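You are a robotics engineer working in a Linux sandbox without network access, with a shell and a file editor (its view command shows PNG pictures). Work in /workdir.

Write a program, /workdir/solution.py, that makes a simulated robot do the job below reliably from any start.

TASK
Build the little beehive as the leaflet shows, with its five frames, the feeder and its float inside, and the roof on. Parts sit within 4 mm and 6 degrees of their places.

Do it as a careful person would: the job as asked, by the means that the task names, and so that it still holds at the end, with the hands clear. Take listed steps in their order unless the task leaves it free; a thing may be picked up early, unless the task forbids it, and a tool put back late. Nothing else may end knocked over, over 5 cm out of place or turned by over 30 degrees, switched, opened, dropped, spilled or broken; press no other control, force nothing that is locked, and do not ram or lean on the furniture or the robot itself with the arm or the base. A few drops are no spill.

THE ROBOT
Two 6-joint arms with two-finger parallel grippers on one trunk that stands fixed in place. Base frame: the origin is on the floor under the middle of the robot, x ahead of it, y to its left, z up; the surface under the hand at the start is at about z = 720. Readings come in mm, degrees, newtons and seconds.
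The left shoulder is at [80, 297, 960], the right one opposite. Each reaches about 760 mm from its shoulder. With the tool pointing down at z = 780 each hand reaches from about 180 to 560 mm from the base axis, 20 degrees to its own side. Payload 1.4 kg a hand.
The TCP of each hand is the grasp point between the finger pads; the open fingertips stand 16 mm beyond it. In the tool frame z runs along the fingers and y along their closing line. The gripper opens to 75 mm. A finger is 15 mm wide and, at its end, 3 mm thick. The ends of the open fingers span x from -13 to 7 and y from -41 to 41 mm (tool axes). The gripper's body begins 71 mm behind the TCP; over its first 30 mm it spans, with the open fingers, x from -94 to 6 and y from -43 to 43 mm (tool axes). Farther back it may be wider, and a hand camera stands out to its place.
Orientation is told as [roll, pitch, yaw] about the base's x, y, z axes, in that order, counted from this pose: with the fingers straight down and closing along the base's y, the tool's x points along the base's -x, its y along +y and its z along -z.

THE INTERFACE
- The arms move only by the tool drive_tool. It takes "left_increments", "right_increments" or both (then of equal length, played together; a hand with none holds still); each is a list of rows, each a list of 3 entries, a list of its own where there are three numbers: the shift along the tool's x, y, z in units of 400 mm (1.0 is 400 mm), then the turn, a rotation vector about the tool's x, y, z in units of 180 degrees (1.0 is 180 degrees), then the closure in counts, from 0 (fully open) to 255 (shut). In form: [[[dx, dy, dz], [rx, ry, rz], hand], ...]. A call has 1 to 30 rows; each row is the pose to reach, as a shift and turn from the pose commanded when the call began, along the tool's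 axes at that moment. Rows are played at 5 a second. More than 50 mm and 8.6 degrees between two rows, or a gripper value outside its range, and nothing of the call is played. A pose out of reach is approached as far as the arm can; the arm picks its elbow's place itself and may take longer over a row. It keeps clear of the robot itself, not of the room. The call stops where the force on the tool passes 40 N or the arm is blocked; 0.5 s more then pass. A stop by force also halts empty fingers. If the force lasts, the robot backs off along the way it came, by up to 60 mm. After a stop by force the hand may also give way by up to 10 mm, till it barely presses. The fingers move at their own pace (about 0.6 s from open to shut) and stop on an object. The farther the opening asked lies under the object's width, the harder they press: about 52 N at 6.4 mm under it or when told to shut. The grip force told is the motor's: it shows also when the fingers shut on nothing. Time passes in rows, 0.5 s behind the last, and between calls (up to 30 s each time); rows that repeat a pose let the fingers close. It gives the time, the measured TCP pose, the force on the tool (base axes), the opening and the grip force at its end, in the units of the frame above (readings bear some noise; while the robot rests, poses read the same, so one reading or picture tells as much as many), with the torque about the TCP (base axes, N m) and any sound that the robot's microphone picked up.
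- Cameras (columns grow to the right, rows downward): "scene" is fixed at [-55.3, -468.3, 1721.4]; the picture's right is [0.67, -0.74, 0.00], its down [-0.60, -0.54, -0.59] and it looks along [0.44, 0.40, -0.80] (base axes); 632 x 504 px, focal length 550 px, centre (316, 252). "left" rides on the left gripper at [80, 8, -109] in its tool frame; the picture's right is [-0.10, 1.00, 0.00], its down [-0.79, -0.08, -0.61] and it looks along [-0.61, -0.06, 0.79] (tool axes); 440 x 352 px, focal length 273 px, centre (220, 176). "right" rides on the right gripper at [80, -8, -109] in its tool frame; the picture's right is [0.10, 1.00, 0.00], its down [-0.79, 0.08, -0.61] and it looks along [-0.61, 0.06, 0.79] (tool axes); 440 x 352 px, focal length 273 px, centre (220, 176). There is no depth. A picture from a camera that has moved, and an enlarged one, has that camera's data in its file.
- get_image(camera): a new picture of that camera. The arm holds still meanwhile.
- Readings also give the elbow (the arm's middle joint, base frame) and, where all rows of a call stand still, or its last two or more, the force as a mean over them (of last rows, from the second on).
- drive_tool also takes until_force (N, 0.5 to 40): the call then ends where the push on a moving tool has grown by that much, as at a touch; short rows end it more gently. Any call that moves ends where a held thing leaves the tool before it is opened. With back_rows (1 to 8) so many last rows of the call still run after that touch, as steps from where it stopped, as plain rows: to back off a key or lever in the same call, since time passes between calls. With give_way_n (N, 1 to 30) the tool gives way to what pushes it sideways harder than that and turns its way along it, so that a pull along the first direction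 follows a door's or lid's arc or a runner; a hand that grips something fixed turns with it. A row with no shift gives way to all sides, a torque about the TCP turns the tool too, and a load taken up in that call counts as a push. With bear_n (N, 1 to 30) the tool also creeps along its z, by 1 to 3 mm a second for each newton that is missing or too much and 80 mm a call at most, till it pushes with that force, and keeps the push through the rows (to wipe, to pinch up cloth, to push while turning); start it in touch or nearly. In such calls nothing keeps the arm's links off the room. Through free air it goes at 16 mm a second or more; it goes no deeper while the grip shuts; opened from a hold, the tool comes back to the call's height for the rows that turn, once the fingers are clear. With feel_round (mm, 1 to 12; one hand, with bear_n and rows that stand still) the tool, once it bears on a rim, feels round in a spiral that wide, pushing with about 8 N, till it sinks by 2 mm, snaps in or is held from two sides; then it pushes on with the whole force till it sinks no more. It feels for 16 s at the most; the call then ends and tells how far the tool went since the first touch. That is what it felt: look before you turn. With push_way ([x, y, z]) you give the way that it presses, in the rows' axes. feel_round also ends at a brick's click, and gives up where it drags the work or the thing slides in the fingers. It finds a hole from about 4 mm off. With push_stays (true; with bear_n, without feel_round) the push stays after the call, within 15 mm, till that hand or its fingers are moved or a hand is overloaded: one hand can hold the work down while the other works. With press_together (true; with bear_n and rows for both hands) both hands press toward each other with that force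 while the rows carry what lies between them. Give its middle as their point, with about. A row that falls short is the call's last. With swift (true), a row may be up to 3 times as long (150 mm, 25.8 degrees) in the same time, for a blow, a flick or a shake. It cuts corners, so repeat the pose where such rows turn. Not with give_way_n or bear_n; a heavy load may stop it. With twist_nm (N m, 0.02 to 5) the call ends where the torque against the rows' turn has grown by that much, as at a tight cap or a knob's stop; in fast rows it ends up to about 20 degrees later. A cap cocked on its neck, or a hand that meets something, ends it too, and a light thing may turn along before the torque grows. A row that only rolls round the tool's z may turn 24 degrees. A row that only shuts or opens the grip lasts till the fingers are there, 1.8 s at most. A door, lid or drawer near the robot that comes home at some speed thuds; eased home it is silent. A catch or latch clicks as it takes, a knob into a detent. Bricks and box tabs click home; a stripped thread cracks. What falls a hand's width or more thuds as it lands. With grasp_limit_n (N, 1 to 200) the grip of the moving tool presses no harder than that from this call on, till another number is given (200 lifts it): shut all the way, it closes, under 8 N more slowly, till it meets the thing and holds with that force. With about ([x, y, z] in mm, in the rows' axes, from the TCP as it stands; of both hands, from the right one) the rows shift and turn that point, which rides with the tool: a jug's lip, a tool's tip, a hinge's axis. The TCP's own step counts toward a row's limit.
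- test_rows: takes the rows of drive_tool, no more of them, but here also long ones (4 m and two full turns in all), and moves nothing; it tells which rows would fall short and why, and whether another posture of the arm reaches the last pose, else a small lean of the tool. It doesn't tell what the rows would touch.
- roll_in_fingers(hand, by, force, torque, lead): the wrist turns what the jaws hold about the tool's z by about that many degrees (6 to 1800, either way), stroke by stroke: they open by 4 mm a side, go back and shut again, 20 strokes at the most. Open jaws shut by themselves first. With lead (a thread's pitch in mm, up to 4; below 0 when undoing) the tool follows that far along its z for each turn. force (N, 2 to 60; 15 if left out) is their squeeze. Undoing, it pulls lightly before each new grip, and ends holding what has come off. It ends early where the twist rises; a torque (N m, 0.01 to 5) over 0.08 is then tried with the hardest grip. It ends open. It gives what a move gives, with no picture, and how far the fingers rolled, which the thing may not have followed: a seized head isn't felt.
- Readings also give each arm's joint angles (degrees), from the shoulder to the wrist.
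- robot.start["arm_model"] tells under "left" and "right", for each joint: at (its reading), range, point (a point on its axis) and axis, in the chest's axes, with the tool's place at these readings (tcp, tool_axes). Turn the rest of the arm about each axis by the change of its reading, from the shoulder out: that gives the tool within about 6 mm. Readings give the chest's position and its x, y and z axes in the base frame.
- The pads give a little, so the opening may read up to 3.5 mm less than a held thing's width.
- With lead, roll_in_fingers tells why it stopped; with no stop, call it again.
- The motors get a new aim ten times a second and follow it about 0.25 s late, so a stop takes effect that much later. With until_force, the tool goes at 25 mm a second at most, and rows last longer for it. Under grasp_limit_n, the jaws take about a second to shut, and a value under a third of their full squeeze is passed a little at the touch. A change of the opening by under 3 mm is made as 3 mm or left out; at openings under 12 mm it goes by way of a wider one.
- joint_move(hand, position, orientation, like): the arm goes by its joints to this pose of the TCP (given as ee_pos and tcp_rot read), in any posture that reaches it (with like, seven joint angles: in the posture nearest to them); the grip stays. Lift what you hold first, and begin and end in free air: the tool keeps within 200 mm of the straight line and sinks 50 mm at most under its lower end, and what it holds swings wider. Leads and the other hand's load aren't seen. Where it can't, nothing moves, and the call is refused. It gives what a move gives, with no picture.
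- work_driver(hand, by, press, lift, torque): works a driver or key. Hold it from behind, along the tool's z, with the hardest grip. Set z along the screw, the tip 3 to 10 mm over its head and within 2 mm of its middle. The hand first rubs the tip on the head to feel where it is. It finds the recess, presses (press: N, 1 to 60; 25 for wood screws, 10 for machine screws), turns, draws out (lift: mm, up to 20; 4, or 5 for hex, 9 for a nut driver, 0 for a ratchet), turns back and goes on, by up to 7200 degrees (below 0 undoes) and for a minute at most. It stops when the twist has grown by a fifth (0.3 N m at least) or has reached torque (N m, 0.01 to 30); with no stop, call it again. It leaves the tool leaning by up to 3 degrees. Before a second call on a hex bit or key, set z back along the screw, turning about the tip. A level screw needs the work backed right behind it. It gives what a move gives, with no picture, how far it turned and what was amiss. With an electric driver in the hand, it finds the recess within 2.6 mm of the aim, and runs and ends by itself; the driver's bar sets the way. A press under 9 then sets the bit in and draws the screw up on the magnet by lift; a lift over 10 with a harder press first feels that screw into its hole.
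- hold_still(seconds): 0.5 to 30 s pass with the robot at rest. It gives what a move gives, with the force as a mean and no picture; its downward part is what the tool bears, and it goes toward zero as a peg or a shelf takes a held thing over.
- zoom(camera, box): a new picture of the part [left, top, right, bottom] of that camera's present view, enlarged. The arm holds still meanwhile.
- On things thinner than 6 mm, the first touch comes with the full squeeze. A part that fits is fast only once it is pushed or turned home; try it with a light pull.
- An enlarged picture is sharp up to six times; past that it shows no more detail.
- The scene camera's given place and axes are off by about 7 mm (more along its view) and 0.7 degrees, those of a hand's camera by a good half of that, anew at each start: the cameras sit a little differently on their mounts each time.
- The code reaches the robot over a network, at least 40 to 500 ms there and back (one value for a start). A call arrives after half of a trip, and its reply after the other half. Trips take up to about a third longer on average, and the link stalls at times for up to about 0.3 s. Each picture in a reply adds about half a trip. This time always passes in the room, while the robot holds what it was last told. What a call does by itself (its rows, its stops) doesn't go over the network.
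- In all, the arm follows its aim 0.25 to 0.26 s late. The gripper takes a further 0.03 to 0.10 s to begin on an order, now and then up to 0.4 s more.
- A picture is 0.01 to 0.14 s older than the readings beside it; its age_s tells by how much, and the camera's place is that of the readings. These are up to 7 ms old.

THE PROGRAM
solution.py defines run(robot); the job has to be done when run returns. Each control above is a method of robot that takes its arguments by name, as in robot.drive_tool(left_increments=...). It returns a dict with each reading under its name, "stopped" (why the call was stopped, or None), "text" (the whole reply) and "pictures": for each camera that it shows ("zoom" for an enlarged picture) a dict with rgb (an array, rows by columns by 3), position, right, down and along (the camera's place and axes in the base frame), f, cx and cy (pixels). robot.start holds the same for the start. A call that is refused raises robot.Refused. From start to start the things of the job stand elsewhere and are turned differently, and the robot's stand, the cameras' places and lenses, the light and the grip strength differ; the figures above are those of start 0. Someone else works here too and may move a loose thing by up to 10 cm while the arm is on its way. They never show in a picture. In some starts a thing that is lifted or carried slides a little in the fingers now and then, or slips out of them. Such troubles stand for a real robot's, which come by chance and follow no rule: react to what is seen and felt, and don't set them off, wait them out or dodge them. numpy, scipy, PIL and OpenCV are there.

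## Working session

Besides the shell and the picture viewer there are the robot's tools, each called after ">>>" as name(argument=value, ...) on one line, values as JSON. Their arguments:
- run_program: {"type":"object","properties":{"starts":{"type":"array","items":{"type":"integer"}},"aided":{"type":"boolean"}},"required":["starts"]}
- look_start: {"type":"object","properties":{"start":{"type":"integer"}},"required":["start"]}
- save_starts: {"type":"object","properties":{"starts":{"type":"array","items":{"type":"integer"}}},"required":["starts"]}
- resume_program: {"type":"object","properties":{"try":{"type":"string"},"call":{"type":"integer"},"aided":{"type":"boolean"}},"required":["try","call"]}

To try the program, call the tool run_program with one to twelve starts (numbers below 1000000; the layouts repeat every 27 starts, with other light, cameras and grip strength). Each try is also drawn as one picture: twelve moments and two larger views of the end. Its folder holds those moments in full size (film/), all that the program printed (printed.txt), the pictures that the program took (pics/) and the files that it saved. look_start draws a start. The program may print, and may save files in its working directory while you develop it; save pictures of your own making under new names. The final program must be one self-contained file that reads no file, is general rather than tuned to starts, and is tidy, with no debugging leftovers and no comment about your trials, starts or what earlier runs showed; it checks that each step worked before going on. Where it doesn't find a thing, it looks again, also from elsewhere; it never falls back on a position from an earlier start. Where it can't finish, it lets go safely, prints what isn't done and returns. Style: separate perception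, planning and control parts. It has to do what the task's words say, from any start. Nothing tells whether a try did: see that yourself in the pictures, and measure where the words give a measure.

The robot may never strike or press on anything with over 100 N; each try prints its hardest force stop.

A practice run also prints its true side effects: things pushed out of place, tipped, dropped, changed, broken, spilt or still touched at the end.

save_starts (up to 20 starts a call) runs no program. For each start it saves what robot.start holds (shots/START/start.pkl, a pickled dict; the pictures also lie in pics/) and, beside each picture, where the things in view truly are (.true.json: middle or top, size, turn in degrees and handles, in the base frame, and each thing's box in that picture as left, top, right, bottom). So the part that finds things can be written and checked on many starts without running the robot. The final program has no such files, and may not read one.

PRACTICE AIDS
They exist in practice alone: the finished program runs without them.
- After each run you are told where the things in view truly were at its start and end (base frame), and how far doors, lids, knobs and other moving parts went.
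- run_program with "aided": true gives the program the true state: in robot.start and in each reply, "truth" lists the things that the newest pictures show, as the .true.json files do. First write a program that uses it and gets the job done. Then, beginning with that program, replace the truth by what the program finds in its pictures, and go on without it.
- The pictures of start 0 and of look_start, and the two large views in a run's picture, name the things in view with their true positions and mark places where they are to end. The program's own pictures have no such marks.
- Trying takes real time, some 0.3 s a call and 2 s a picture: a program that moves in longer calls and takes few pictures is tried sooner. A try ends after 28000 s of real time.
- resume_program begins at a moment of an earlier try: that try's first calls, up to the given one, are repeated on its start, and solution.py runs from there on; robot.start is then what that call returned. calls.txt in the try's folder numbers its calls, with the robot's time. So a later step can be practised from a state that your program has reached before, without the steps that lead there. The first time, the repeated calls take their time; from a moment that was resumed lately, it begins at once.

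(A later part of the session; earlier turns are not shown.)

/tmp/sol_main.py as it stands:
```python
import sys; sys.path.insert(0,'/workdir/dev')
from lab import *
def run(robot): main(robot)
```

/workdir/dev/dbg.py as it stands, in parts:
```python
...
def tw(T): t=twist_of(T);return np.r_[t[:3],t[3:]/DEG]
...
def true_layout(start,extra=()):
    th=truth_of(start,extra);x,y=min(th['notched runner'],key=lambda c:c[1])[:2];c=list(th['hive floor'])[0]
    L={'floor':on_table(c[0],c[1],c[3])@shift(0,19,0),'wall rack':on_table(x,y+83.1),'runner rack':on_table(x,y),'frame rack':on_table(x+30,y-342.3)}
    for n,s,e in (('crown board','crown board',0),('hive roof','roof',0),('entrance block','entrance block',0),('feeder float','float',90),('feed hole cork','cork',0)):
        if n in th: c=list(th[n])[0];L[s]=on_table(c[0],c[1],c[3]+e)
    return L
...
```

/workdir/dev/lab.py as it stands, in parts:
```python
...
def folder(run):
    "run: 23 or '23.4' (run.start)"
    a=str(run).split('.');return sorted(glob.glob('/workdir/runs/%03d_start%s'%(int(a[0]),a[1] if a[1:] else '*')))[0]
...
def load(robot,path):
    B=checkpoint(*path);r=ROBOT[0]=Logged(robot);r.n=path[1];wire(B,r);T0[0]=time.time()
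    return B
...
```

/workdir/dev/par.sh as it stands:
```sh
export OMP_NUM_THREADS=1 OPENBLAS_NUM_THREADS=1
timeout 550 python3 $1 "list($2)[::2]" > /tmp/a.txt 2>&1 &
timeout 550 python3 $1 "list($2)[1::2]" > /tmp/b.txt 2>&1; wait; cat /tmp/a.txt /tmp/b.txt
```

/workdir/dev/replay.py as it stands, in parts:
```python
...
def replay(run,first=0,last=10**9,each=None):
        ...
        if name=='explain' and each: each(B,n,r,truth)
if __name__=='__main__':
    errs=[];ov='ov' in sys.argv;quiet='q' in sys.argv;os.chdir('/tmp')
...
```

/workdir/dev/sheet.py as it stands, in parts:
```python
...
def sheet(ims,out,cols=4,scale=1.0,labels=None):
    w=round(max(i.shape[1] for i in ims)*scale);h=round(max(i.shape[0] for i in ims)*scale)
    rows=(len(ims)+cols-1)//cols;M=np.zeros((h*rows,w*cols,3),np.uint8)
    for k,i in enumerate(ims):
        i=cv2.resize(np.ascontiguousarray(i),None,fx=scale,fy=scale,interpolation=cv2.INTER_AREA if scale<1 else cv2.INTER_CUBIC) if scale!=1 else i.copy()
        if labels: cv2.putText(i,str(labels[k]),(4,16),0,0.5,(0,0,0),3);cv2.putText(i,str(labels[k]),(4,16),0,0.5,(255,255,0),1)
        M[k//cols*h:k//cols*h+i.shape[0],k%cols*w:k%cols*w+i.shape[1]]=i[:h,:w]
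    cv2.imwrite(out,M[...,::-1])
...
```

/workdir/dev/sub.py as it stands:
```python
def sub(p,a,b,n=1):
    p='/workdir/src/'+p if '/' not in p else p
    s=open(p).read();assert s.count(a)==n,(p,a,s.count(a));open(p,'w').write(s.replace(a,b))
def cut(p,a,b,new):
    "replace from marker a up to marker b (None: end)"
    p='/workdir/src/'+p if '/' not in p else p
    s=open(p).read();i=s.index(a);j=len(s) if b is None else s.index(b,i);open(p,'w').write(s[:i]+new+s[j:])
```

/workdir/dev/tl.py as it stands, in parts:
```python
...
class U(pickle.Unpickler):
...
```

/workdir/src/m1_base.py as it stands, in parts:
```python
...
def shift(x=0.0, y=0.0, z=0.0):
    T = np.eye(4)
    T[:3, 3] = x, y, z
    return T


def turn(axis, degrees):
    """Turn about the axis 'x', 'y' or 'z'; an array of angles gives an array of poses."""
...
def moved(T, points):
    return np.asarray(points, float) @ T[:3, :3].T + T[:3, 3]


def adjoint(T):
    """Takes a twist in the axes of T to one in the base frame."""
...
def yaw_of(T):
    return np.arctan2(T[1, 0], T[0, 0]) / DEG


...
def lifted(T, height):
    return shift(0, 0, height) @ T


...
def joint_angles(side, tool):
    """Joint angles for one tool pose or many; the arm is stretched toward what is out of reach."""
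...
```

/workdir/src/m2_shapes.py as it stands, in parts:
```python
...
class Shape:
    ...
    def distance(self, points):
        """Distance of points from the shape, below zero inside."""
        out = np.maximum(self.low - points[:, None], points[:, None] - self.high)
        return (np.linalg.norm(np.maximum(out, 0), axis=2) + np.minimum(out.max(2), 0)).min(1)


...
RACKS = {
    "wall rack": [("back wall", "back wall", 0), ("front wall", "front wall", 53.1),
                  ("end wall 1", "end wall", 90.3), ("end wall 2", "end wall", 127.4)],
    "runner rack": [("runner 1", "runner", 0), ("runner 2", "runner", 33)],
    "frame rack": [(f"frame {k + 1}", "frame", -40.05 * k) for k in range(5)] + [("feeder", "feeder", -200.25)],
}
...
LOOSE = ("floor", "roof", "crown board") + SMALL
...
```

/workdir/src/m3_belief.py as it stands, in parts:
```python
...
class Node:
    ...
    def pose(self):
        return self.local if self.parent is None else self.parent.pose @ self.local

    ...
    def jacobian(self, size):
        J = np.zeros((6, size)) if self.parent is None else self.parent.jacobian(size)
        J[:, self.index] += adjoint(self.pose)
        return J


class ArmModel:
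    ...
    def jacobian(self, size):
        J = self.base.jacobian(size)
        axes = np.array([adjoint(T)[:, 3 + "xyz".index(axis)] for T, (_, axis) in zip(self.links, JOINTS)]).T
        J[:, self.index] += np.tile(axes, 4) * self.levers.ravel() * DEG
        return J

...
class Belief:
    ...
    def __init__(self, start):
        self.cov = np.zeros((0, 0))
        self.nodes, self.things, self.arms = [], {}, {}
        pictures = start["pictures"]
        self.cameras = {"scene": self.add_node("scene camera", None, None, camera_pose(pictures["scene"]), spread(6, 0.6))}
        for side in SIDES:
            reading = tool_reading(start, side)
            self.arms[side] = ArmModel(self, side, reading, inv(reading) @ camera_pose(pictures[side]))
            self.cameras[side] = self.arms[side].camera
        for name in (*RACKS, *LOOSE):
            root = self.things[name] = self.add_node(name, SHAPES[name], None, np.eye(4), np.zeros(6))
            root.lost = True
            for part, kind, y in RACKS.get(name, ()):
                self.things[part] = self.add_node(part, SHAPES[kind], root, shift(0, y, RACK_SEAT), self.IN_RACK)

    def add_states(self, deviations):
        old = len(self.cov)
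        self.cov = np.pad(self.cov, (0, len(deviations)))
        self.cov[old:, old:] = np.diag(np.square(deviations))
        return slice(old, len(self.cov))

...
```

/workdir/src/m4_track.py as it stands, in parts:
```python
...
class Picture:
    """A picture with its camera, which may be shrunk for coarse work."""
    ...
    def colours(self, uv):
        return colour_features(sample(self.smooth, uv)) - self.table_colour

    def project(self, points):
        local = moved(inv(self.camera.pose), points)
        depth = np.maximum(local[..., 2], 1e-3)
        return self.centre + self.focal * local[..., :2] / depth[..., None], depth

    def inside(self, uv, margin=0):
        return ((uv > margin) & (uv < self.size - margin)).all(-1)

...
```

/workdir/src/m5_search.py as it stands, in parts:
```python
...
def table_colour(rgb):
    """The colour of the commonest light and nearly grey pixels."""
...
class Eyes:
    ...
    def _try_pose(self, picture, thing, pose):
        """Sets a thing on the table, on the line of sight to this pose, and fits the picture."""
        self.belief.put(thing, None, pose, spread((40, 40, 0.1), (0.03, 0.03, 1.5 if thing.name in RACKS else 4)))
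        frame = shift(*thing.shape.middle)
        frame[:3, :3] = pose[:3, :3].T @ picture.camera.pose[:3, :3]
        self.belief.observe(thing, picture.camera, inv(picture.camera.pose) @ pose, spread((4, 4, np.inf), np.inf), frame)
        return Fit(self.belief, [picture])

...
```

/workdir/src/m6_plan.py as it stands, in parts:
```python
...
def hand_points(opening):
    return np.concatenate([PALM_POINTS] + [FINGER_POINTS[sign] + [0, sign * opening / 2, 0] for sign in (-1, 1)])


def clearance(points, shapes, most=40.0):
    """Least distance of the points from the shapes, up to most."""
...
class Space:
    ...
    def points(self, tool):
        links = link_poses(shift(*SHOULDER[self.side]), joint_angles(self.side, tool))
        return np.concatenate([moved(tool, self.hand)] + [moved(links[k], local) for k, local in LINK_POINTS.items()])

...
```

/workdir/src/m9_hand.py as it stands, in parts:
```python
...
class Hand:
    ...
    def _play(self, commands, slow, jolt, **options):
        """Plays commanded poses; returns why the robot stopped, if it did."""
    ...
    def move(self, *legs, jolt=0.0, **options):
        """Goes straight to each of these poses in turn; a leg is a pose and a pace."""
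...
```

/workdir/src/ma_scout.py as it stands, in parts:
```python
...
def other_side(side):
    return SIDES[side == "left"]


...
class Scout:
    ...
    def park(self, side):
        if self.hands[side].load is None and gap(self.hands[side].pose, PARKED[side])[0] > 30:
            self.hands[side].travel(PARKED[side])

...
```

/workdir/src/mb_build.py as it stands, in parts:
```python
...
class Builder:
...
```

```bash
cd /workdir; cat > dev/probe3.py <<'E'
from lab import *
S=pickle.load(open('/tmp/S.pkl','rb'));T=np.array([s[1] for s in S]);hit=np.array([s[2] for s in S])==1
hp=hand_points(75);hp=hp[hp[:,0]<10]
R=[]
for t in T:
    d=TRUNK.distance(moved(t,hp));k=d.argmin();R.append((d[k],*hp[k],*moved(t,hp[k])))
R=np.array(R);print(np.percentile(R[hit,0],[0,2,10,25,50,75,90,98,100]),np.sort(R[~hit,0])[:12])
H=R[hit]
for h in H[np.argsort(-H[:,0])][:40:3]: print(h.round())
print()
for h in H[np.argsort(H[:,0])][:40:3]: print(h.round())
# the two real cases
import re
for run,call in (('23.3',589),('24.11',248)):
    print(open(folder(run)+'/calls.txt').read().split('\n')[call-1][:200])
E
cd dev; OMP_NUM_THREADS=1 python3 probe3.py
```

```text
[-6.27 -5.04 -3.83 -2.49 -1.13  1.7  66.28 90.76 95.32] [-10.1   -9.81  -8.84  -7.79  -7.66  -5.62  -5.62  -4.24  -3.93  -3.67  -3.63   1.01]
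[  95.    9.   44. -105.  256. -154.  843.]
[  93.    9.  -44. -105.  254.  190.  837.]
[  90.    9.   44. -105.  246.  156.  889.]
[  87.    9.  -44. -105.  248.  301.  841.]
[  84.    9.  -44. -105.  239. -459.  869.]
[  78.    9.  -44. -105.  234.  107.  888.]
[  73.    9.  -44. -105.  234. -253.  850.]
[ 67.   6. -68. -71. 226. 182. 782.]
[  60.    9.   44. -105.  221.  435.  854.]
[  50.    6.  -68.  -71.  211. -141.  855.]
[  44.   -8.    0. -184.  179. -460.  885.]
[  27.    6.  -68.  -71.  188. -323.  831.]
[ 18.   6.  41.  16. 179. 283. 818.]
[   6.    9.    9.  -62.  161. -434.  847.]

[  -6.  -27.  -67.  -45.  155. -418.  852.]
[  -6.  -94.  -67.  -45.  155. -386.  819.]
[ -5.   6.  67. -45. 156. -64. 855.]
[ -5.   6. -68. -71. 156. 138. 826.]
[ -4. -44. -52. -19. 156. 281. 856.]
[  -4.  -94.   68.  -71.  157. -128.  848.]
[ -4. -94. -67. -45. 154.  98. 856.]
[  -4.    6.  -67.  -45.  157. -244.  834.]
[ -4.   6.  67. -45. 156. -29. 856.]
[ -4.   6. -67. -45. 157. 424. 856.]
[  -4.    6.   67.  -45.  157. -221.  853.]
[  -3.    6.  -67.  -45.  158. -128.  802.]
[ -3. -72. -67. -45. 158.  38. 856.]
[ -3.   6.  67. -45. 158. 238. 855.]
589 850.6 s drive_tool
248 518.8 s drive_tool
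```

```bash
cd /workdir; cat > dev/probe4.py <<'E'
from tl import *
for run,call in (('23.3',589),('24.11',248),('24.11',247)):
    o=open(folder(run)+'/ops.bin','rb')
    while True:
        n,cls,name,a,k,truth=U(o).load()
        if n==call and name=='arm_moved':
            for T in a[1][:7]+a[1][-1:]: print(run,n,a[2],T[:3,3],[round(clearance(moved(T,hand_points(op)),[(TRUNK,np.eye(4))],60),1) for op in (a[2],75)])
            break
E
cd dev; OMP_NUM_THREADS=1 python3 probe4.py
```

```text
23.3 589 49.7 [222.  -66.1 783.4] [np.float64(-8.1), np.float64(-11.6)]
23.3 589 49.7 [222.  -66.1 783.4] [np.float64(-8.1), np.float64(-11.6)]
24.11 248 0.0 [269.44 105.2  812.22] [np.float64(11.4), np.float64(-7.3)]
24.11 248 0.0 [264.46 102.33 806.3 ] [np.float64(5.8), np.float64(-12.3)]
24.11 248 0.0 [259.38  99.75 800.21] [np.float64(0.7), np.float64(-17.4)]
24.11 248 0.0 [254.3   97.17 794.12] [np.float64(-4.4), np.float64(-22.5)]
24.11 248 0.0 [255.61  96.72 785.09] [np.float64(-8.9), np.float64(-21.2)]
24.11 248 0.0 [256.91  96.26 776.06] [np.float64(-7.6), np.float64(-16.6)]
24.11 248 0.0 [259.64  95.55 776.04] [np.float64(-6.6), np.float64(-16.6)]
24.11 248 0.0 [259.7  99.7 801.3] [np.float64(1.4), np.float64(-16.8)]
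24.11 247 0.0 [274.43 108.08 818.14] [np.float64(18.3), np.float64(-2.4)]
24.11 247 0.0 [274.43 108.08 818.14] [np.float64(18.3), np.float64(-2.4)]
24.11 247 0.0 [274.6 107.5 818.5] [np.float64(19.0), np.float64(-2.0)]
24.11 247 0.0 [274.6 107.5 818.5] [np.float64(19.0), np.float64(-2.0)]
```

```bash
cd /workdir; grep -A14 "== back wall\|== front wall" runs/024_start7/log.txt | grep -v reach | cut -c1-100; grep "TRUE\|placed" runs/024_start7/log.txt | sed -n '9,24p'; for s in 2 5 10 11 12 13; do echo $s $(grep -B1 "TRUE.*\(back\|front\) wall" runs/024_start$s/log.txt | awk '/placed/{printf "est %s ",$3} /TRUE/{printf "true %s | ",$5}'); done
```

```text
169 == back wall t=437
169 plan back wall left 17
181 in hand 9.7 -0.8 0.0 0.3 0.3 -0.2 0.0
189 align -0.9 -0.4 -2.5 -0.2 -0.3 0.0 0.28
192 align 0.6 1.9 2.7 0.2 -0.1 -0.3 0.25
195 align 1.6 -0.2 -1.9 -0.2 -0.2 -0.3 0.23
198 align 1.1 0.0 1.7 0.1 -0.1 -0.0 0.22
201 pushed 1.1 0.2 107.7 -0.1 -0.1 -0.1
204 align 0.3 -0.2 2.8 -0.2 -0.0 0.0 0.21
207 align -1.5 0.2 0.3 0.1 0.2 0.0 0.19
210 align -1.6 0.2 -1.1 0.2 0.3 -0.0 0.18
213 align -1.7 0.3 -0.1 0.1 0.3 -0.0 0.17
216 down -1.8 0.5 0.0 0.3 0.1 -0.0
--
220 == front wall t=536
220 plan front wall left 7
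229 in hand 9.4 -0.5 -0.2 -0.9 0.1 -0.3 0.1
236 align -1.2 0.5 -0.1 -0.1 0.2 -0.1 0.27
239 align -1.3 -1.2 1.4 -0.3 0.1 -0.3 0.24
242 align -0.7 0.5 0.1 0.3 -0.2 -0.2 0.22
245 pushed 0.4 0.0 108.6 0.1 -0.4 -0.1
248 align 1.8 0.7 0.6 0.6 -0.2 0.2 0.17
251 align 1.4 -0.1 0.7 -0.1 -0.1 0.1 0.16
254 align 1.3 -0.2 0.2 -0.1 -0.1 0.1 0.15
257 down 1.4 -0.2 -0.1 -0.1 -0.0 0.0
261 placed 1.6 -0.3 0.0 0.1 -0.1 -0.1 0.76/504
261 TRUE front wall -2.0 0.5 -0.2 0.0 0.0
261 == entrance block t=610
289 placed 0.3 -2.9 0.1 -0.9 -0.1 -0.1 0.88/63
289 TRUE entrance block -0.4 2.7 0.3 0.0 0.0
315 placed 2.1 -0.1 0.0 0.3 -0.2 0.1 0.71/74
315 TRUE runner 1 -2.5 -0.2 0.1 0.0 0.0
343 placed 1.3 -0.6 -0.2 -0.2 -0.2 -0.4 0.75/208
343 TRUE runner 2 -1.2 0.9 0.1 0.0 0.0
379 placed 1.2 -2.6 0.2 -0.4 -0.1 0.5 0.74/188
379 TRUE frame 1 -2.1 -0.2 1.3 0.0 0.0
417 placed 0.7 -2.6 0.2 -0.3 -0.1 0.5 0.75/188
417 TRUE frame 2 -1.9 -0.4 1.3 0.0 0.0
452 placed 0.6 -3.0 0.3 -0.3 -0.1 0.5 0.72/188
452 TRUE frame 3 -2.6 -0.5 1.3 0.0 0.0
487 placed 1.3 -2.3 0.2 0.1 -0.1 0.3 0.66/191
487 TRUE frame 4 -3.2 0.4 0.3 0.0 0.0
530 placed 0.6 -2.5 0.4 -0.1 -0.2 -0.1 0.66/154
530 TRUE frame 5 -2.9 0.2 0.3 0.0 0.0
2 est 1.4 true 1.8 | est 1.3 true -1.7 |
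5 est 0.0 true 0.2 | est 0.5 true -0.5 |
10 est 1.8 true 0.8 |
11 est 1.5 true 0.9 | est -1.9 true 1.1 |
12 est -0.2 true 0.1 | est 1.2 true -1.2 |
13 est 1.3 true 2.2 | est -1.4 true 1.3 |
```

```bash
cd /workdir; cat > dev/fine.py <<'E'
from lab import *
def fine(robot):
    B=Builder(robot);rng=np.random.default_rng(0);out={}
    for side,p,yaw,lean in (('left',(380,150,920),-20,10),('right',(400,60,930),70,20),('left',(300,300,900),60,0)):
        h=B.hands[side];B.scout.park(other_side(side)) if 0 else None
        o=B.hands[other_side(side)];o.move((PARKED[o.side],o.FAST))
        G=shift(*p)@turn('z',yaw)@turn('y',-lean)@DOWN;h.move((lifted(G,40),h.FAST),(G,h.SLOW));C=h.command
        r=G[:3,3]-SHOULDER[side];r[2]=0;r/=np.linalg.norm(r);t=np.cross([0,0,1],r);z=np.array([0,0,1.])
        ways={'A':[7*z,4.7*z,2.3*z,0*z],
              'B':[7*z+5*t,7*z+5*t,4.7*z+2*t,2.3*z,0*z],
              'C':[7*z+5*t,7*z+5*t,7*z-3.5*t,7*z-3.5*t,7*z+2*t,7*z+2*t,4.7*z-t,2.3*z,0*z],
              'D':[0*z],'E':[7*z,4.7*z,2.3*z,0*z,0*z,0*z,0*z,0*z]}
        for name,way in ways.items():
            X,Y=[],[]
            for i in range(22):
                d=rng.uniform(-1.5,1.5,3);h._play([shift(*(d+w))@C for w in way],True,0)
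                e=h.model.reading;X.append([d@r,d@t,d@z]);v=e[:3,3]-C[:3,3];Y.append([v@r,v@t,v@z,*tw(inv(C)@e)[3:]])
            X,Y=np.array(X)[2:],np.array(Y)[2:];A=np.c_[X,np.ones(len(X))];k=np.linalg.lstsq(A,Y,rcond=None)[0]
            print(side,name,'gain',np.diag(k[:3,:3]),'bias',k[3],'res',(Y-A@k).std(0))
E
cat > solution.py <<'E'
import sys; sys.path.insert(0,'/workdir/dev')
from fine import *
def run(robot): fine(robot)
E
```

```text
(no output)
```

>>> run_program(starts=[7], aided=true)

```text
start 7: the program ran to its end; ended at 576 s after 337 calls; force stops 0; side effects: none; picture: runs/026_start7/film.png
truly, at the start (base frame, mm): hive floor middle [465.0, -10.0, 785.0], turned 178.0 degrees; hive end wall middle [475.0, 380.0, 785.0], turned -90.0 degrees; hive end wall middle [475.0, 343.0, 785.0], turned -90.0 degrees; hive front wall middle [475.0, 299.0, 785.0], turned 0.0 degrees; hive back wall middle [475.0, 246.0, 785.0], turned 0.0 degrees; notched runner middle [475.0, 203.0, 743.0], turned 0.0 degrees; notched runner middle [475.0, 170.0, 743.0], turned 0.0 degrees; comb frame middle [505.0, -172.0, 774.0], turned -90.0 degrees; comb frame middle [505.0, -212.0, 774.0], turned -90.0 degrees; comb frame middle [505.0, -252.0, 774.0], turned -90.0 degrees; comb frame middle [505.0, -292.0, 774.0], turned -90.0 degrees; comb frame middle [505.0, -332.0, 774.0], turned -90.0 degrees; syrup feeder middle [505.0, -372.0, 774.0], turned -90.0 degrees; feeder float middle [285.0, 4.0, 726.0], turned -7.0 degrees; entrance block middle [296.0, 374.0, 735.0], turned 107.0 degrees; crown board middle [500.0, 566.0, 734.0], turned -52.0 degrees
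truly, at the end (base frame, mm): hive floor middle [465.0, -10.0, 785.0], turned 178.0 degrees; hive end wall middle [475.0, 380.0, 785.0], turned -90.0 degrees; hive end wall middle [475.0, 343.0, 785.0], turned -90.0 degrees; hive front wall middle [475.0, 299.0, 785.0], turned 0.0 degrees; hive back wall middle [475.0, 246.0, 785.0], turned 0.0 degrees; notched runner middle [475.0, 203.0, 743.0], turned 0.0 degrees; notched runner middle [475.0, 170.0, 743.0], turned 0.0 degrees; comb frame middle [505.0, -172.0, 774.0], turned -90.0 degrees; comb frame middle [505.0, -212.0, 774.0], turned -90.0 degrees; comb frame middle [505.0, -252.0, 774.0], turned -90.0 degrees; comb frame middle [505.0, -292.0, 774.0], turned -90.0 degrees; comb frame middle [505.0, -332.0, 774.0], turned -90.0 degrees; syrup feeder middle [505.0, -372.0, 774.0], turned -90.0 degrees; feeder float middle [285.0, 4.0, 726.0], turned -7.0 degrees; entrance block middle [296.0, 374.0, 735.0], turned 107.0 degrees; crown board middle [500.0, 566.0, 734.0], turned -52.0 degrees
left A gain [0.81 0.98 0.85] bias [-0.45  0.15  0.94  0.21  0.18 -0.07] res [0.43 0.33 0.41 0.04 0.06 0.04]
left B gain [1.18 1.02 1.01] bias [-0.36  0.5   0.84  0.18  0.18  0.11] res [0.29 0.39 0.39 0.   0.07 0.02]
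left C gain [1.19 1.21 0.94] bias [-0.45 -0.01  1.14  0.16  0.13 -0.06] res [0.41 0.36 0.37 0.03 0.06 0.06]
left D gain [1.03 0.86 0.56] bias [-0.34 -0.02 -0.36  0.12  0.11 -0.15] res [0.45 0.28 0.41 0.02 0.07 0.04]
left E gain [1.08 0.71 0.98] bias [-0.05  0.37  0.68  0.06  0.15 -0.1 ] res [0.41 0.31 0.34 0.04 0.05 0.03]
right A gain [0.74 0.88 0.94] bias [-0.97  0.13 -0.25 -0.18  0.18  0.18] res [0.35 0.26 0.79 0.04 0.09 0.04]
right B gain [0.86 1.17 0.76] bias [-1.07  0.52 -0.39 -0.16  0.25  0.28] res [0.42 0.36 0.92 0.03 0.07 0.03]
right C gain [0.98 0.99 1.36] bias [-0.68  0.44 -0.35 -0.22  0.21  0.12] res [0.32 0.45 0.9  0.05 0.08 0.03]
right D gain [1.29 0.78 0.76] bias [-0.02  0.45  0.54 -0.09 -0.12  0.06] res [0.61 0.3  0.68 0.06 0.13 0.03]
right E gain [1.1  0.81 1.17] bias [-0.59  0.75  0.15 -0.2   0.14  0.13] res [0.38 0.29 0.76 0.04 0.09 0.05]
left A gain [0.93 1.1  1.25] bias [ 0.    1.07  0.32 -0.13 -0.23  0.01] res [0.33 0.38 0.37 0.04 0.02 0.06]
left B gain [0.98 0.96 0.92] bias [-0.16  1.14  0.55 -0.08 -0.21  0.13] res [0.38 0.22 0.4  0.04 0.02 0.  ]
left C gain [1.08 1.04 1.03] bias [ 0.08  0.88  0.77 -0.07 -0.22 -0.02] res [0.45 0.28 0.43 0.02 0.   0.05]
left D gain [0.8  0.8  0.77] bias [-0.07  0.83 -0.17 -0.09 -0.17 -0.02] res [0.5  0.27 0.37 0.07 0.04 0.05]
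left E gain [0.96 0.88 0.58] bias [-0.22  0.8   0.56 -0.07 -0.17 -0.08] res [0.37 0.33 0.62 0.02 0.05 0.07]
```

```bash
cd /workdir; cp /tmp/sol_main.py solution.py; cat > dev/cmd.py <<'E'
"cmd.py RUN first last: command rows' end vs reading"
from tl import *
run,a,b=sys.argv[1],int(sys.argv[2]),int(sys.argv[3])
o=open(folder(run)+'/ops.bin','rb')
while True:
    try: n,cls,name,A,k,truth=U(o).load()
    except EOFError: break
    if a<=n<=b and name=='arm_moved':
        R=A[1];print(n,len(R),'prev row',R[-2][:3,3] if len(R)>1 else '','read',R[-1][:3,3],joint_angles(A[0],R[-1]))
E
cd dev; python3 cmd.py 24.7 183 217; grep "^\(18[3-9]\|19.\|20.\|21[0-7]\) drive" ../runs/024_start7/looks.txt | cut -c1-90
```

```text
183 8 prev row [ 378.01  -59.86 1005.8 ] read [370.8 -73.3 976.7] [-57.59  40.63  52.45  80.56  -7.52 111.58]
184 2 prev row [370.54 -73.57 976.09] read [371.1 -73.9 969.1] [-57.69  40.18  55.05  78.29  -7.78 111.72]
187 4 prev row [370.18 -73.83 974.5 ] read [371.4 -73.6 970.1] [-57.67  39.53  56.03  77.53  -7.91 112.12]
190 4 prev row [369.95 -73.8  975.04] read [369.8 -75.8 974.3] [-57.96  39.56  55.06  78.15  -7.9  112.07]
193 4 prev row [369.92 -74.11 973.94] read [369.4 -73.8 970.4] [-57.89  39.23  56.46  77.41  -7.93 111.99]
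196 4 prev row [370.55 -73.28 974.72] read [369.6 -73.4 973.4] [-57.87  39.12  56.01  77.79  -7.98 111.75]
199 4 prev row [370.39 -73.5  964.45] read [370.4 -73.7 961.8] [-57.83  39.11  58.66  75.33  -8.05 111.76]
202 11 prev row [370.27 -74.76 860.46] read [370.4 -74.3 860. ] [-57.92  41.63  77.77  53.77  -8.2  111.57]
205 4 prev row [370.67 -74.16 859.56] read [371.5 -74.3 857.7] [-57.83  41.6   78.45  52.75  -8.26 111.72]
208 4 prev row [370.49 -74.44 859.63] read [371.7 -74.1 856.7] [-57.81  41.54  78.83  52.3   -8.32 111.77]
211 4 prev row [370.77 -74.34 859.97] read [371.4 -74.6 857.8] [-57.89  41.62  78.43  52.73  -8.36 111.67]
214 2 prev row [370.59 -74.6  854.98] read [372.1 -74.2 853.4] [-57.84  41.74  79.35  51.44  -8.48 111.68]
217 3 prev row [370.21 -74.75 852.28] read [372.5 -74.5 853.3] [-57.83  41.94  79.02  51.66  -8.52 111.68]
183 drive left 8 [370.8, -73.3, 976.7] [2.5, -4.1, 0.4] 9.7  []
184 drive left 2 [371.1, -73.9, 969.1] [4.1, -5.9, 0.8] 9.7  []
187 drive left 4 [371.4, -73.6, 970.1] [4.5, -6.8, 1.3] 9.7  []
190 drive left 4 [369.8, -75.8, 974.3] [0.5, -1.1, 0.6] 9.7  []
193 drive left 4 [369.4, -73.8, 970.4] [2.8, -4.4, 0.6] 9.7  []
196 drive left 4 [369.6, -73.4, 973.4] [0.0, -0.6, -0.3] 9.7  []
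199 drive left 4 [370.4, -73.7, 961.8] [2.0, -3.8, 0.7] 9.7  []
202 drive left 11 [370.4, -74.3, 860.0] [-1.4, 0.7, -1.0] 9.7  []
205 drive left 4 [371.5, -74.3, 857.7] [-0.8, 0.6, 0.0] 9.7  []
208 drive left 4 [371.7, -74.1, 856.7] [0.8, -1.3, -0.1] 9.7  []
211 drive left 4 [371.4, -74.6, 857.8] [0.3, -0.7, 0.1] 9.7  []
214 drive left 2 [372.1, -74.2, 853.4] [-1.9, 2.3, 0.0] 9.7  []
217 drive left 3 [372.5, -74.5, 853.3] [-2.8, 3.6, 0.7] 19.4  []
```

```bash
cd /workdir; cat dev/t6.py; cd dev; python3 - <<'E'
from lab import *
import glob
for st in range(14):
    fs=sorted(glob.glob('/workdir/runs/02[34]_start%d/cp*.pkl'%st),key=lambda f:int(f.split('cp')[-1][:-4]))
    if len(fs)<2: print(st,'-');continue
    n,B=pickle.load(open(fs[1],'rb'));T=B.belief.things
    print(st,n,*['%s(%.0f,%.0f,%.0f)'%(k[:5],*T[k].pose[:2,3],yaw_of(T[k].pose)) for k in ('runner rack',)+LOOSE])
E
```

```text
"offline planning of the whole job"
from t7 import *
import time
def aside(b,a,path,out):
    spots=spots_aside(b,S[a.name],path)[:40];p=plan_transfer(b,a,ROUGH_GRIPS[a.name],spots,HOVER)
    if p: a.local=spots[p.target];out.append('aside %s %s c%.0f'%(a.name,a.local[:2,3].round(),p.grips.costs[p.grip]))
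    else: out.append('NOASIDE '+a.name)
def easy(b,step):
    p=plan_transfer(b,b.things[step.name],step.grips,b.things['floor'].pose@step.entry@step.spins,step.stroke)
    return p is not None and b.arms[p.side].slack(np.array([p.way[i] for i in (-2,-1)])).min()>7
for st in eval(sys.argv[1]):
    b=setup(st);fl=b.things['floor'];out=[];t0=time.time()
    steps=[s for s in STEPS if not b.things[s.name].lost]
    for k,step in enumerate(steps):
        th=b.things[step.name]
        t=time.time();path,asi=Sites(b).choose(steps[k:]) if k==0 or step.name=='crown board' or not easy(b,step) else ([fl.pose],())
        for a in asi: aside(b,a,path,out)
        if len(path)>1:
            out.append('\n   SLIDE %s -> %s n%d %.1fs'%(np.r_[path[0][:2,3],yaw_of(path[0])].round(),np.r_[path[-1][:2,3],yaw_of(path[-1])].round(),len(path),time.time()-t))
            while len(path)>1:
                r=plan_slide(b,path)
                if r is None: out.append('NOSLIDE');fl.local=path[-1];break
                out.append('by %s %s %d'%(r[0],r[1].name,r[4]));path=path[r[4]-1:];fl.local=path[0]
        p=plan_transfer(b,th,step.grips,fl.pose@step.entry@step.spins,step.stroke)
        if p is None and th.parent is None: aside(b,th,fl.pose[None],out);p=plan_transfer(b,th,step.grips,fl.pose@step.entry@step.spins,step.stroke)
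        if p is None: out.append('NOPLAN '+step.name);spin=np.eye(4)
        else: out.append('%s:%s%.0f'%(step.name[:2]+step.name[-1],p.side[0],b.arms[p.side].slack(np.array([p.way[i] for i in (0,1,-2,-1)])).min()));spin=step.spins[p.target]
        b.put(th,fl,step.place@spin,spread(.1,.1))
    print(st,'%.0fs'%(time.time()-t0),*out,flush=True)
0 46 runne(479,370,-0) floor(487,188,179) roof(438,-365,111) crown(562,756,158) entra(313,353,83) float(350,-10,87) cork(320,81,3)
1 49 runne(523,221,-0) floor(491,48,-81) roof(499,-522,0) crown(492,625,47) entra(335,243,118) float(352,-187,128) cork(377,-271,1)
2 52 runne(480,370,-0) floor(427,182,97) roof(472,-373,83) crown(519,764,152) entra(297,600,76) float(293,-268,68) cork(282,20,-1)
3 49 runne(420,319,-0) floor(401,141,170) roof(464,-438,159) crown(569,742,25) entra(225,274,112) float(271,-261,18) cork(219,-64,1)
4 59 runne(421,325,0) floor(436,149,-95) roof(503,-392,149) crown(470,724,162) entra(236,380,27) float(278,-63,34) cork(239,-158,0)
5 67 runne(364,162,-1) floor(300,8,-86) roof(428,-593,10) crown(436,550,63) entra(184,354,148) float(232,-298,90) cork(476,-86,-2)
6 -
7 66 runne(469,174,0) floor(460,-25,179) roof(453,-538,93) crown(492,570,128) entra(289,378,107) float(279,7,83) cork(369,-316,-1)
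8 96 runne(370,223,-0) floor(415,49,-100) roof(257,-514,100) crown(369,635,35) entra(182,233,114) float(211,-292,151) cork(185,-28,1)
9 -
10 56 runne(523,219,-0) floor(536,44,-84) roof(530,-467,173) crown(455,598,8) entra(319,324,87) float(332,-220,65) cork(340,103,-4)
11 56 runne(479,269,-0) floor(474,96,-95) roof(397,-458,67) crown(461,653,38) entra(280,156,50) float(382,-126,101) cork(315,-134,1)
12 56 runne(428,316,-1) floor(379,167,-18) roof(429,-427,152) crown(421,715,63) entra(260,536,88) float(318,-150,-1) cork(295,-20,1)
13 70 runne(369,321,-0) floor(366,141,-88) roof(394,-423,116) crown(326,720,96) entra(199,147,99) float(256,-95,132) cork(226,-185,3)
```

```bash
cd /workdir/dev; python3 - <<'E'
from lab import *
import glob
for st in range(14):
    fs=sorted(glob.glob('/workdir/runs/02[34]_start%d/cp*.pkl'%st),key=lambda f:int(f.split('cp')[-1][:-4]))
    if len(fs)<2: continue
    n,B=pickle.load(open(fs[-1],'rb'));b=B.belief;T=b.things;L=true_layout(st)
    P=np.array([T[k].pose[:2,3] for k in RACKS]);Q=np.array([L[k][:2,3] for k in RACKS])
    a=-np.mean([yaw_of(T[k].pose) for k in RACKS]);G=turn('z',a);G[:2,3]=(Q-P@G[:2,:2].T).mean(0)
    c0=pickle.load(open(fs[0],'rb'))[1].belief.cameras['scene'].pose
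    print(st,n,'G',G[:2,3].round(),round(a,2),*[tw(inv(shift(*SHOULDER[s]))@G@b.arms[s].base.pose).round(1) for s in SIDES],tw(inv(c0)@G@b.cameras['scene'].pose).round(1))
E
```

```text
0 620 G [-46.   5.] 2.95 [ 1.4 -1.7 -2.5  0.  -1.   2.4] [ 2.4 -4.8  0.8 -0.2 -1.5  2.3] [-1.9 -2.7 -4.3 -0.5 -0.2  0.1]
1 647 G [-39.   8.] 4.01 [ 2.4  0.  -1.  -0.  -0.9  3.2] [ 4.6 -3.7 -0.7 -0.1 -1.9  3.1] [ 7.8  0.3 -1.9  0.3 -0.5 -0. ]
2 666 G [-63. -30.] 4.41 [-8.1 -0.1 -0.4 -0.1 -0.7  3.5] [ 3.7  1.9 -1.5  0.  -1.4  3.6] [-3.4  1.5 -2.5  0.4 -0.1  0.1]
3 597 G [-35.   5.] 4.85 [-0.2  3.8 -0.2  0.2 -1.   4. ] [12.6  1.2 -2.9 -0.1 -1.8  4. ] [  4.4  -4.9 -12.6   0.1  -0.3   0.3]
4 689 G [-87. -20.] 2.08 [ 3.8 -0.2 -1.4  0.  -0.7  1.7] [-0.2  0.9  0.9  0.  -1.6  1.7] [-3.9  6.7 -4.4 -0.  -0.5  0.7]
5 266 G [15. -0.] 0.48 [ 5.6 -0.2 -2.5 -0.  -0.3  0.3] [20.8 -2.9 -5.8 -0.  -1.   0.4] [-2.2 -3.7 -7.7 -0.9  0.6 -0.1]
7 658 G [ 14. -39.] 2.37 [10.  -0.8 -2.7  0.3 -1.   1.8] [ 0.3 -3.4 -1.7 -0.1 -0.9  1.8] [-1.1 -1.4 14.5  0.2  0.1  0. ]
8 96 G [ 4. -3.] 0.02 [-0.8 -3.5 -3.3 -0.2 -0.9 -0.1] [13.7  1.4 -3.2  0.1 -0.9  0.1] [ 4.   4.7 -8.3  0.4  0.1  0.2]
10 237 G [-21.  -9.] 0.91 [ 4.6 -4.8 -2.7 -0.2 -1.5  0.5] [ 5.2 -2.  -4.6  0.3 -2.1  0.4] [-0.1 -2.4  7.9 -0.3 -0.1 -0.4]
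11 641 G [-44.   1.] 2.29 [-3.8  1.7 -0.4 -0.1 -1.3  1.8] [-6.3 -2.5  0.8 -0.3 -1.7  1.7] [  2.6  -0.5 -15.9  -0.7  -0.3  -0.4]
12 517 G [-21. -11.] -2.18 [-4.6 -0.1  0.1  0.  -0.5 -1.8] [ 5.   0.1  0.2  0.5 -0.8 -1.6] [-2.1  2.4 -1.  -0.1 -0.1 -0.7]
13 261 G [-32.  -0.] 0.4 [ 7.3  1.5 -1.1  0.  -0.7  0.4] [ 4.9  0.3 -2.7 -0.  -1.6  0.3] [-0.1 -0.2  3.8 -0.1 -0.1  0.4]
```

```bash
cd /workdir/dev; cat > /tmp/e.py <<'E'
import sys;sys.path.insert(0,'/workdir/dev')
from sub import *
sub('m3_belief.py','''        for name in (*RACKS, *LOOSE):
            root =''','''        self._pin([self.cameras["scene"]] + [arm.base for arm in self.arms.values()])
        for name in (*RACKS, *LOOSE):
            root =''')
sub('m3_belief.py','''    def add_states(self, deviations):''','''    def _pin(self, nodes):
        """Pictures tell only how things stand to each other, so these nodes' mean place on the floor is taken as given."""
        D = sum((adjoint(shift(*-node.pose[:3, 3])) @ node.jacobian(len(self.cov)))[:2] for node in nodes)
        self.cov -= self.cov @ D.T @ np.linalg.solve(D @ self.cov @ D.T, D @ self.cov)

    def add_states(self, deviations):''')
sub('m5_search.py','1.5 if thing.name in RACKS else 4','0.1 if thing.name in RACKS else 4')
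E
python3 /tmp/e.py; cat > gauge.py <<'E'
from replay import *
import replay as R
old=R.checkpoint
def fresh(run,call):
    B=old(run,call);b=B.belief;b._pin([b.cameras['scene']]+[a.base for a in b.arms.values()]);return B
R.checkpoint=fresh;os.chdir('/tmp')
def gauge(b,st):
    T=b.things;L=true_layout(st);P=np.array([T[k].pose[:2,3] for k in RACKS]);Q=np.array([L[k][:2,3] for k in RACKS])
    a=-np.mean([yaw_of(T[k].pose) for k in RACKS]);G=turn('z',a);G[:2,3]=(Q-P@G[:2,:2].T).mean(0)
    return G,(Q-P).mean(0),a
if __name__=='__main__':
  for st in eval(sys.argv[1]):
    fs=sorted(glob.glob('/workdir/runs/02[34]_start%d/cp*.pkl'%st),key=lambda f:int(f.split('cp')[-1][:-4]))
    if len(fs)<2: continue
    B=replay(fs[1].split('/')[3][1:3]+'.%d'%st,0,int(fs[1].split('cp')[-1][:-4]));b=B.belief;G,d,a=gauge(b,st)
    print(st,'off',d.round(1),round(a,2),*[tw(inv(shift(*SHOULDER[s]))@G@b.arms[s].base.pose).round(1) for s in SIDES],[t.name for t in b.things.values() if t.lost])
E
bash par.sh gauge.py "range(14)"
```

```text
0 off [-0.1 -2. ] -0.0 [ 1.7 -1.9 -2.2  0.  -0.9  0. ] [ 0.4 -4.9  0.5 -0.  -0.7 -0.1] ['float']
2 off [-3.  -1.1] 0.01 [-7.8 -0.8  0.1 -0.1 -0.5 -0. ] [-0.6 -0.7 -1.  -0.1 -0.4  0.1] []
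4 off [141.4 105.2] -0.01 [146.  106.2  -1.3   0.   -0.7   0. ] [141.3 107.3   0.3  -0.   -0.9   0. ] ['runner rack']
8 off [ 3.5 -4. ] 0.0 [-0.8 -3.5 -3.3 -0.2 -0.9 -0.1] [13.8  1.4 -3.2  0.1 -0.9  0.1] []
10 off [ 4.1 -0.8] 0.01 [ 4.5 -4.5 -2.1 -0.2 -1.5 -0.2] [ 5.7 -3.9 -0.1 -0.1 -1.  -0.1] []
12 off [-0.7  1.3] 0.01 [-4.7 -0.3 -2.1 -0.  -0.4 -0. ] [ 4.6  0.5 -0.5  0.2 -0.9  0.1] []
1 off [ 4.3 -3.9] 0.01 [ 3.1 -1.3 -1.6  0.  -0.7 -0. ] [ 3.4 -3.8 -0.5  0.2 -1.7 -0.1] []
3 off [ 5.  -0.2] 0.0 [ 1.2  1.5 -1.5  0.  -0.9  0.1] [11.8  1.7 -4.1  0.2 -1.5  0.2] []
5 off [9.1 1.1] 0.03 [ 5.6 -0.3 -2.8 -0.1 -0.3 -0. ] [21.5 -2.3 -3.4  0.1 -0.9  0. ] []
7 off [ 7.3 -3.6] -0.01 [10.9 -1.5 -2.2  0.2 -0.7 -0. ] [ 1.4 -3.4  2.1  0.  -1.1 -0.1] []
11 off [-4.2  1.4] -0.0 [-3.3  1.3 -0.8 -0.  -1.2 -0. ] [-8.4 -3.1  1.6  0.  -0.9 -0.1] []
13 off [ 4.6 -0.6] 0.0 [ 7.4  0.9 -3.1  0.  -0.7  0.1] [ 4.1 -0.1 -3.   0.1 -1.   0. ] []
8.4 49.4
70 front 77.3 46.5
```

```bash
cd /workdir/dev; cat > plat.py <<'E'
from gauge import *
ims=[];res=[]
for st in range(14):
    fs=sorted(glob.glob('/workdir/runs/02[34]_start%d/cp*.pkl'%st),key=lambda f:int(f.split('cp')[-1][:-4]))
    if len(fs)<2: continue
    b=pickle.load(open(fs[1],'rb'))[1].belief;G,d,a=gauge(b,st);cam=b.cameras['scene'];cam.local=G@cam.local
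    L=pickle.load(open(f'/workdir/shots/{st}/start.pkl','rb'))['pictures']['scene'];P=Picture(cam,L['rgb'],L['f'],(L['cx'],L['cy']),table_colour(L['rgb']))
    out=[]
    for name,pts,nrm in [('front%d'%y,np.c_[np.full(20,161),np.linspace(y-50,y+50,20),np.full(20,860)],(1,0,0)) for y in (-330,-110,110,330)]+[('side%d'%y,np.c_[np.linspace(100,140,20),np.full(20,y),np.full(20,860)],(0,np.sign(y),0)) for y in (-428,428)]:
        o=np.arange(-16,16,.5);uv=P.project(pts[:,None]+o[:,None]*nrm)[0];pr=np.median(P.colours(uv),0);g=np.diff(pr[:,2]);k=np.abs(g).argmax()
        out.append('%s %.1f%s'%(name,o[k]+.25,'' if P.inside(uv).all() and g[k]>.03 else '?'))
        if name=='front110': col=pr[max(k-14,0)]
    print(st,cam.pose[:3,3].round(),*out,col)
    im=L['rgb'].copy()
    for p in P.project(SHAPES['floor'].points[:0].tolist()+[(161,y,860) for y in range(-428,429,20)]+[(x,y,860) for y in (-428,428) for x in range(-80,161,20)])[0]: cv2.circle(im,tuple(p.round().astype(int)),1,(0,255,255),-1)
    ims.append(im)
sheet(ims[:6],'/workdir/v/a.png',3,.75)
E
python3 plat.py
```

```text
0 [ -58. -467. 1725.] front-330 1.8 front-110 1.2? front110 1.2 front330 4.2 side-428 2.8? side428 2.2? [-0.05  0.12 -0.75]
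1 [  74. -543. 1814.] front-330 2.2? front-110 1.8 front110 1.2 front330 2.2 side-428 10.2? side428 -7.2 [-0.05  0.11 -0.55]
2 [ 189. -613. 1732.] front-330 2.8? front-110 13.8? front110 3.8 front330 3.2 side-428 -2.8? side428 3.2? [-0.05  0.12 -0.48]
3 [  75. -483. 1873.] front-330 3.2 front-110 2.8? front110 2.8? front330 1.8 side-428 -13.2? side428 -11.8 [-0.05  0.12 -0.48]
4 [ -78. -477. 1791.] front-330 0.8? front-110 2.2 front110 1.2 front330 0.2 side-428 0.2? side428 -7.8 [-0.05  0.12 -0.57]
5 [ -94. 1117. 1100.] front-330 -5.2? front-110 2.2 front110 -0.2 front330 10.2 side-428 -10.2? side428 9.2? [-0.03  0.09 -0.78]
7 [-320.  818. 1897.] front-330 -0.2 front-110 0.2 front110 -0.2 front330 0.2 side-428 -9.2? side428 5.8? [-0.05  0.13 -0.82]
8 [-200. -919. 1326.] front-330 0.8 front-110 14.8? front110 15.2? front330 -0.8 side-428 8.2? side428 -7.8? [ 0.32 -0.21 -0.51]
10 [ 228. -632. 1737.] front-330 2.8? front-110 6.2 front110 6.2 front330 5.8 side-428 6.8? side428 1.8? [-0.04  0.11 -0.39]
11 [ 155.  801. 1815.] front-330 0.2 front-110 -10.8? front110 -15.8? front330 2.2? side-428 2.2 side428 5.8? [-0.1   0.15  0.15]
12 [ -49.  302. 2029.] front-330 0.2 front-110 1.8 front110 2.2 front330 12.2 side-428 -15.2? side428 5.2? [-0.05  0.12 -0.75]
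13 [-216. 1219. 1809.] front-330 -0.2 front-110 0.2 front110 -7.8? front330 0.8 side-428 -1.8? side428 5.8? [-0.09  0.12  0.51]
```

View /workdir/v/a.png

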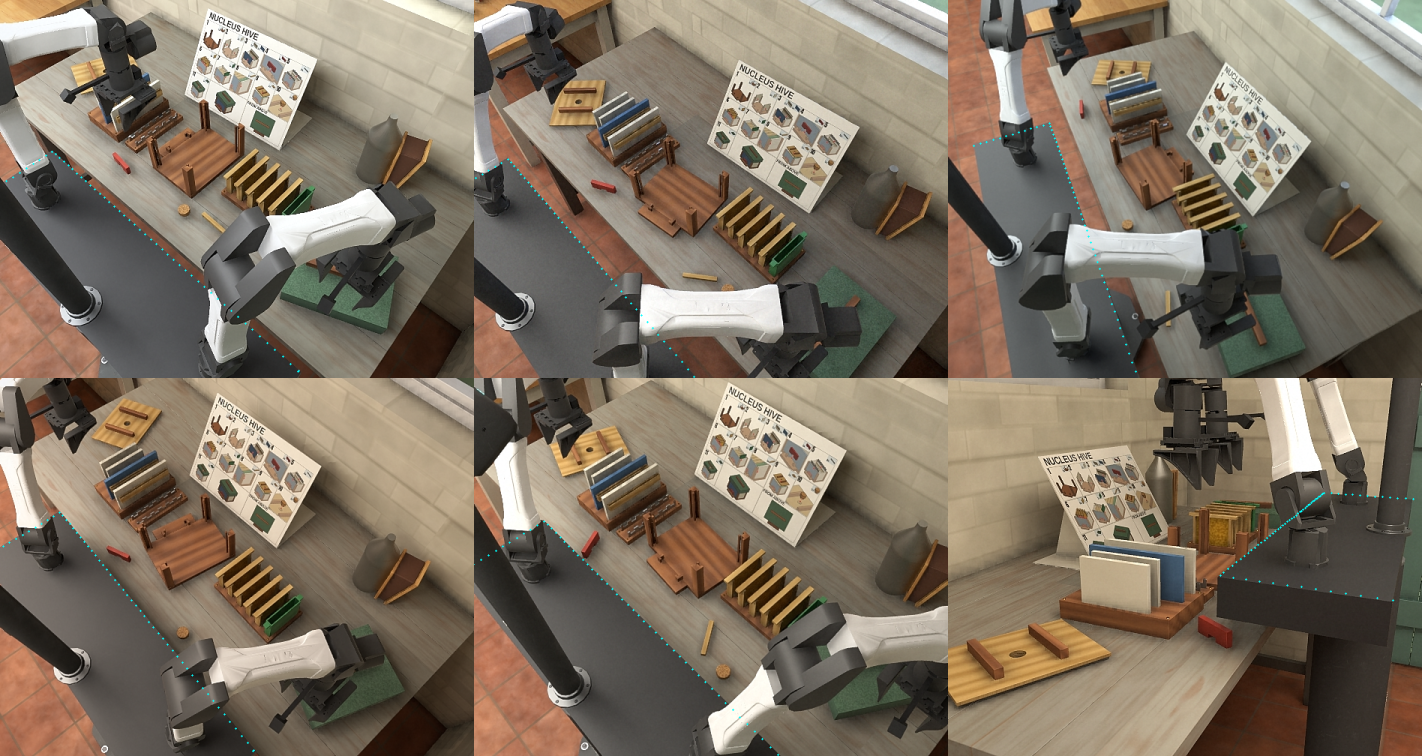

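```bash
cd /workdir/dev; grep -n "TRUNK\|off_trunk" ../src/*.py | cut -c1-150; cat scan.py geo.py
```

```text
../src/m2_shapes.py:187:TRUNK = Shape([((-80, 161), (-428, 428), (796, 860), "robot"), ((-72, -18), (-27, 27), (860, 1500), "robot")]
../src/m3_belief.py:243:        return [(TRUNK, np.eye(4))] + [part for arm in self.arms.values() for part in arm.shapes()]
../src/m6_plan.py:61:        return [(TRUNK, np.eye(4)), (UNSEEN, np.eye(4))]
../src/m6_plan.py:64:    return [(TRUNK, np.eye(4)), (BACKDROP, rack.pose @ shift(behind))]
../src/m6_plan.py:86:    def off_trunk(self, tool):
../src/m6_plan.py:88:        return clearance(moved(tool, self.hand), [(TRUNK, np.eye(4))], 10) > 8
../src/m6_plan.py:133:    in_sight = cast([(TRUNK, np.eye(4))], target, -rays)[1] < 0
../src/m7_steps.py:108:        free = [k for k in np.nonzero(slack > LEAST_SLACK)[0] if space.room(tools[k], 3) > 1.2 and space.off_trunk(tools[k])]
../src/m7_steps.py:132:        if empty.room(goal, 3) > -1.3 and empty.off_trunk(goal):
../src/m8_site.py:27:    return max(TRUNK.high[0, 0] + 10, x + BENCH_FRONT), x + BACKDROP.low[0, 0]
../src/m8_site.py:52:        rooms += [outlines[..., 0].min(1) - max(TRUNK.high[0, 0] + 10, near - 30), far - outlines[..., 0].max(1)]
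"scan(run,first,last,kind,variants): mean support of a kind for shape variants"
from replay import *
def scan(run,first,last,kind,make,values):
    os.chdir('/tmp')
    for v in values:
        SHAPES[kind]=make(*v);acc=[];zs=[]
        def each(B,n,s,truth):
            T=[t for t in B.belief.known() if KIND.get(t.name)==kind];a,c=s.seen(T);acc.append((a*c,c))
            for t in T:
                e=true_error(B.belief,t,truth)
                if e is not None and s.seen([t])[1]>20: zs.append(e)
        replay(run,first,last,each=each);a,c=np.sum(acc,0);print(kind,v,'%.3f/%d'%(a/c,c),np.mean(zs,0) if zs else '',flush=True)
"per-edge residuals of the shapes: geo.py 'run:first:last' ..."
from replay import *
from collections import defaultdict
H=defaultdict(lambda:np.zeros((3,3)));G=defaultdict(lambda:np.zeros(3));N=defaultdict(lambda:np.zeros(3));COL=[];seen=set()
def each(B,n,sight,truth):
    f=sight
    for j,P in enumerate(f.pictures):
        if not f.things: continue
        sh=[(t.shape,t.pose) for t in f.things]+f.others;e=Edges(P,f.things,sh)
        if not len(e.uv): continue
        off,m=e.match(np.zeros(len(e.uv)),np.full(len(e.uv),1.6));g=e.gradient()[:,:3];m9=e.match(np.zeros(len(e.uv)),np.full(len(e.uv),.9))[1]
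        for k,t in enumerate(f.things):
            key=(P.camera.name,t.name,tuple(np.round((inv(P.camera.pose)@t.pose)[:3,3]/15)))
            if f.found[j,k]<.4*f.count[j,k] or key in seen: continue
            seen.add(key)
            for ed in np.unique(e.edge[e.thing==k]):
                s=e.edge==ed;a=g[s]@t.pose[:3,:3];w=m[s]/(.3+m[s].sum()*.1);kk=(KIND.get(t.name,t.name),ed%1000)
                H[kk]+=a.T@(a*w[:,None]);G[kk]+=a.T@(w*off[s]);N[kk]+=[s.sum(),m9[s].sum(),1]
        uv=P.pixels(7).reshape(-1,2);c=[np.array(P.cast(sh,uv+d)[1:]) for d in ((0,0),(2.5,0),(-2.5,0),(0,2.5),(0,-2.5))];ok=np.all([(x==c[0]).all(0) for x in c],0)&(c[0][0]>=0)&(c[0][0]<len(f.things))
        if ok.any(): COL.append(np.c_[c[0][1:,ok].T,P.colours(uv[ok])][(f.found[j]>.45*f.count[j])[c[0][0,ok]]])
only=[a for a in sys.argv[1:] if ':' not in a]
for a in sys.argv[1:]:
    if ':' in a: replay(a.split(':')[0],*map(int,a.split(':')[1:]),each=each)
for (kind,ed) in sorted(H):
    if only and kind not in only: continue
    sp=SHAPES[kind];p=sp.points[sp.edge==ed];n=N[kind,ed];C=np.linalg.inv(H[kind,ed]+np.eye(3)/1.5**2);d=C@G[kind,ed]
    if n[0]>40 and (np.abs(d).max()>.45 or n[1]/n[0]<.5): print('%-12s'%kind[:12],p.mean(0).round(1),'xyz'[np.abs(sp.along[sp.edge==ed][0]).argmax()],'n %d/%d m %.2f'%(n[0],n[2],n[1]/n[0]),'d',d.round(1),'sd',np.sqrt(np.diag(C)).round(1))
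np.save('/tmp/col.npy',np.concatenate(COL))
```

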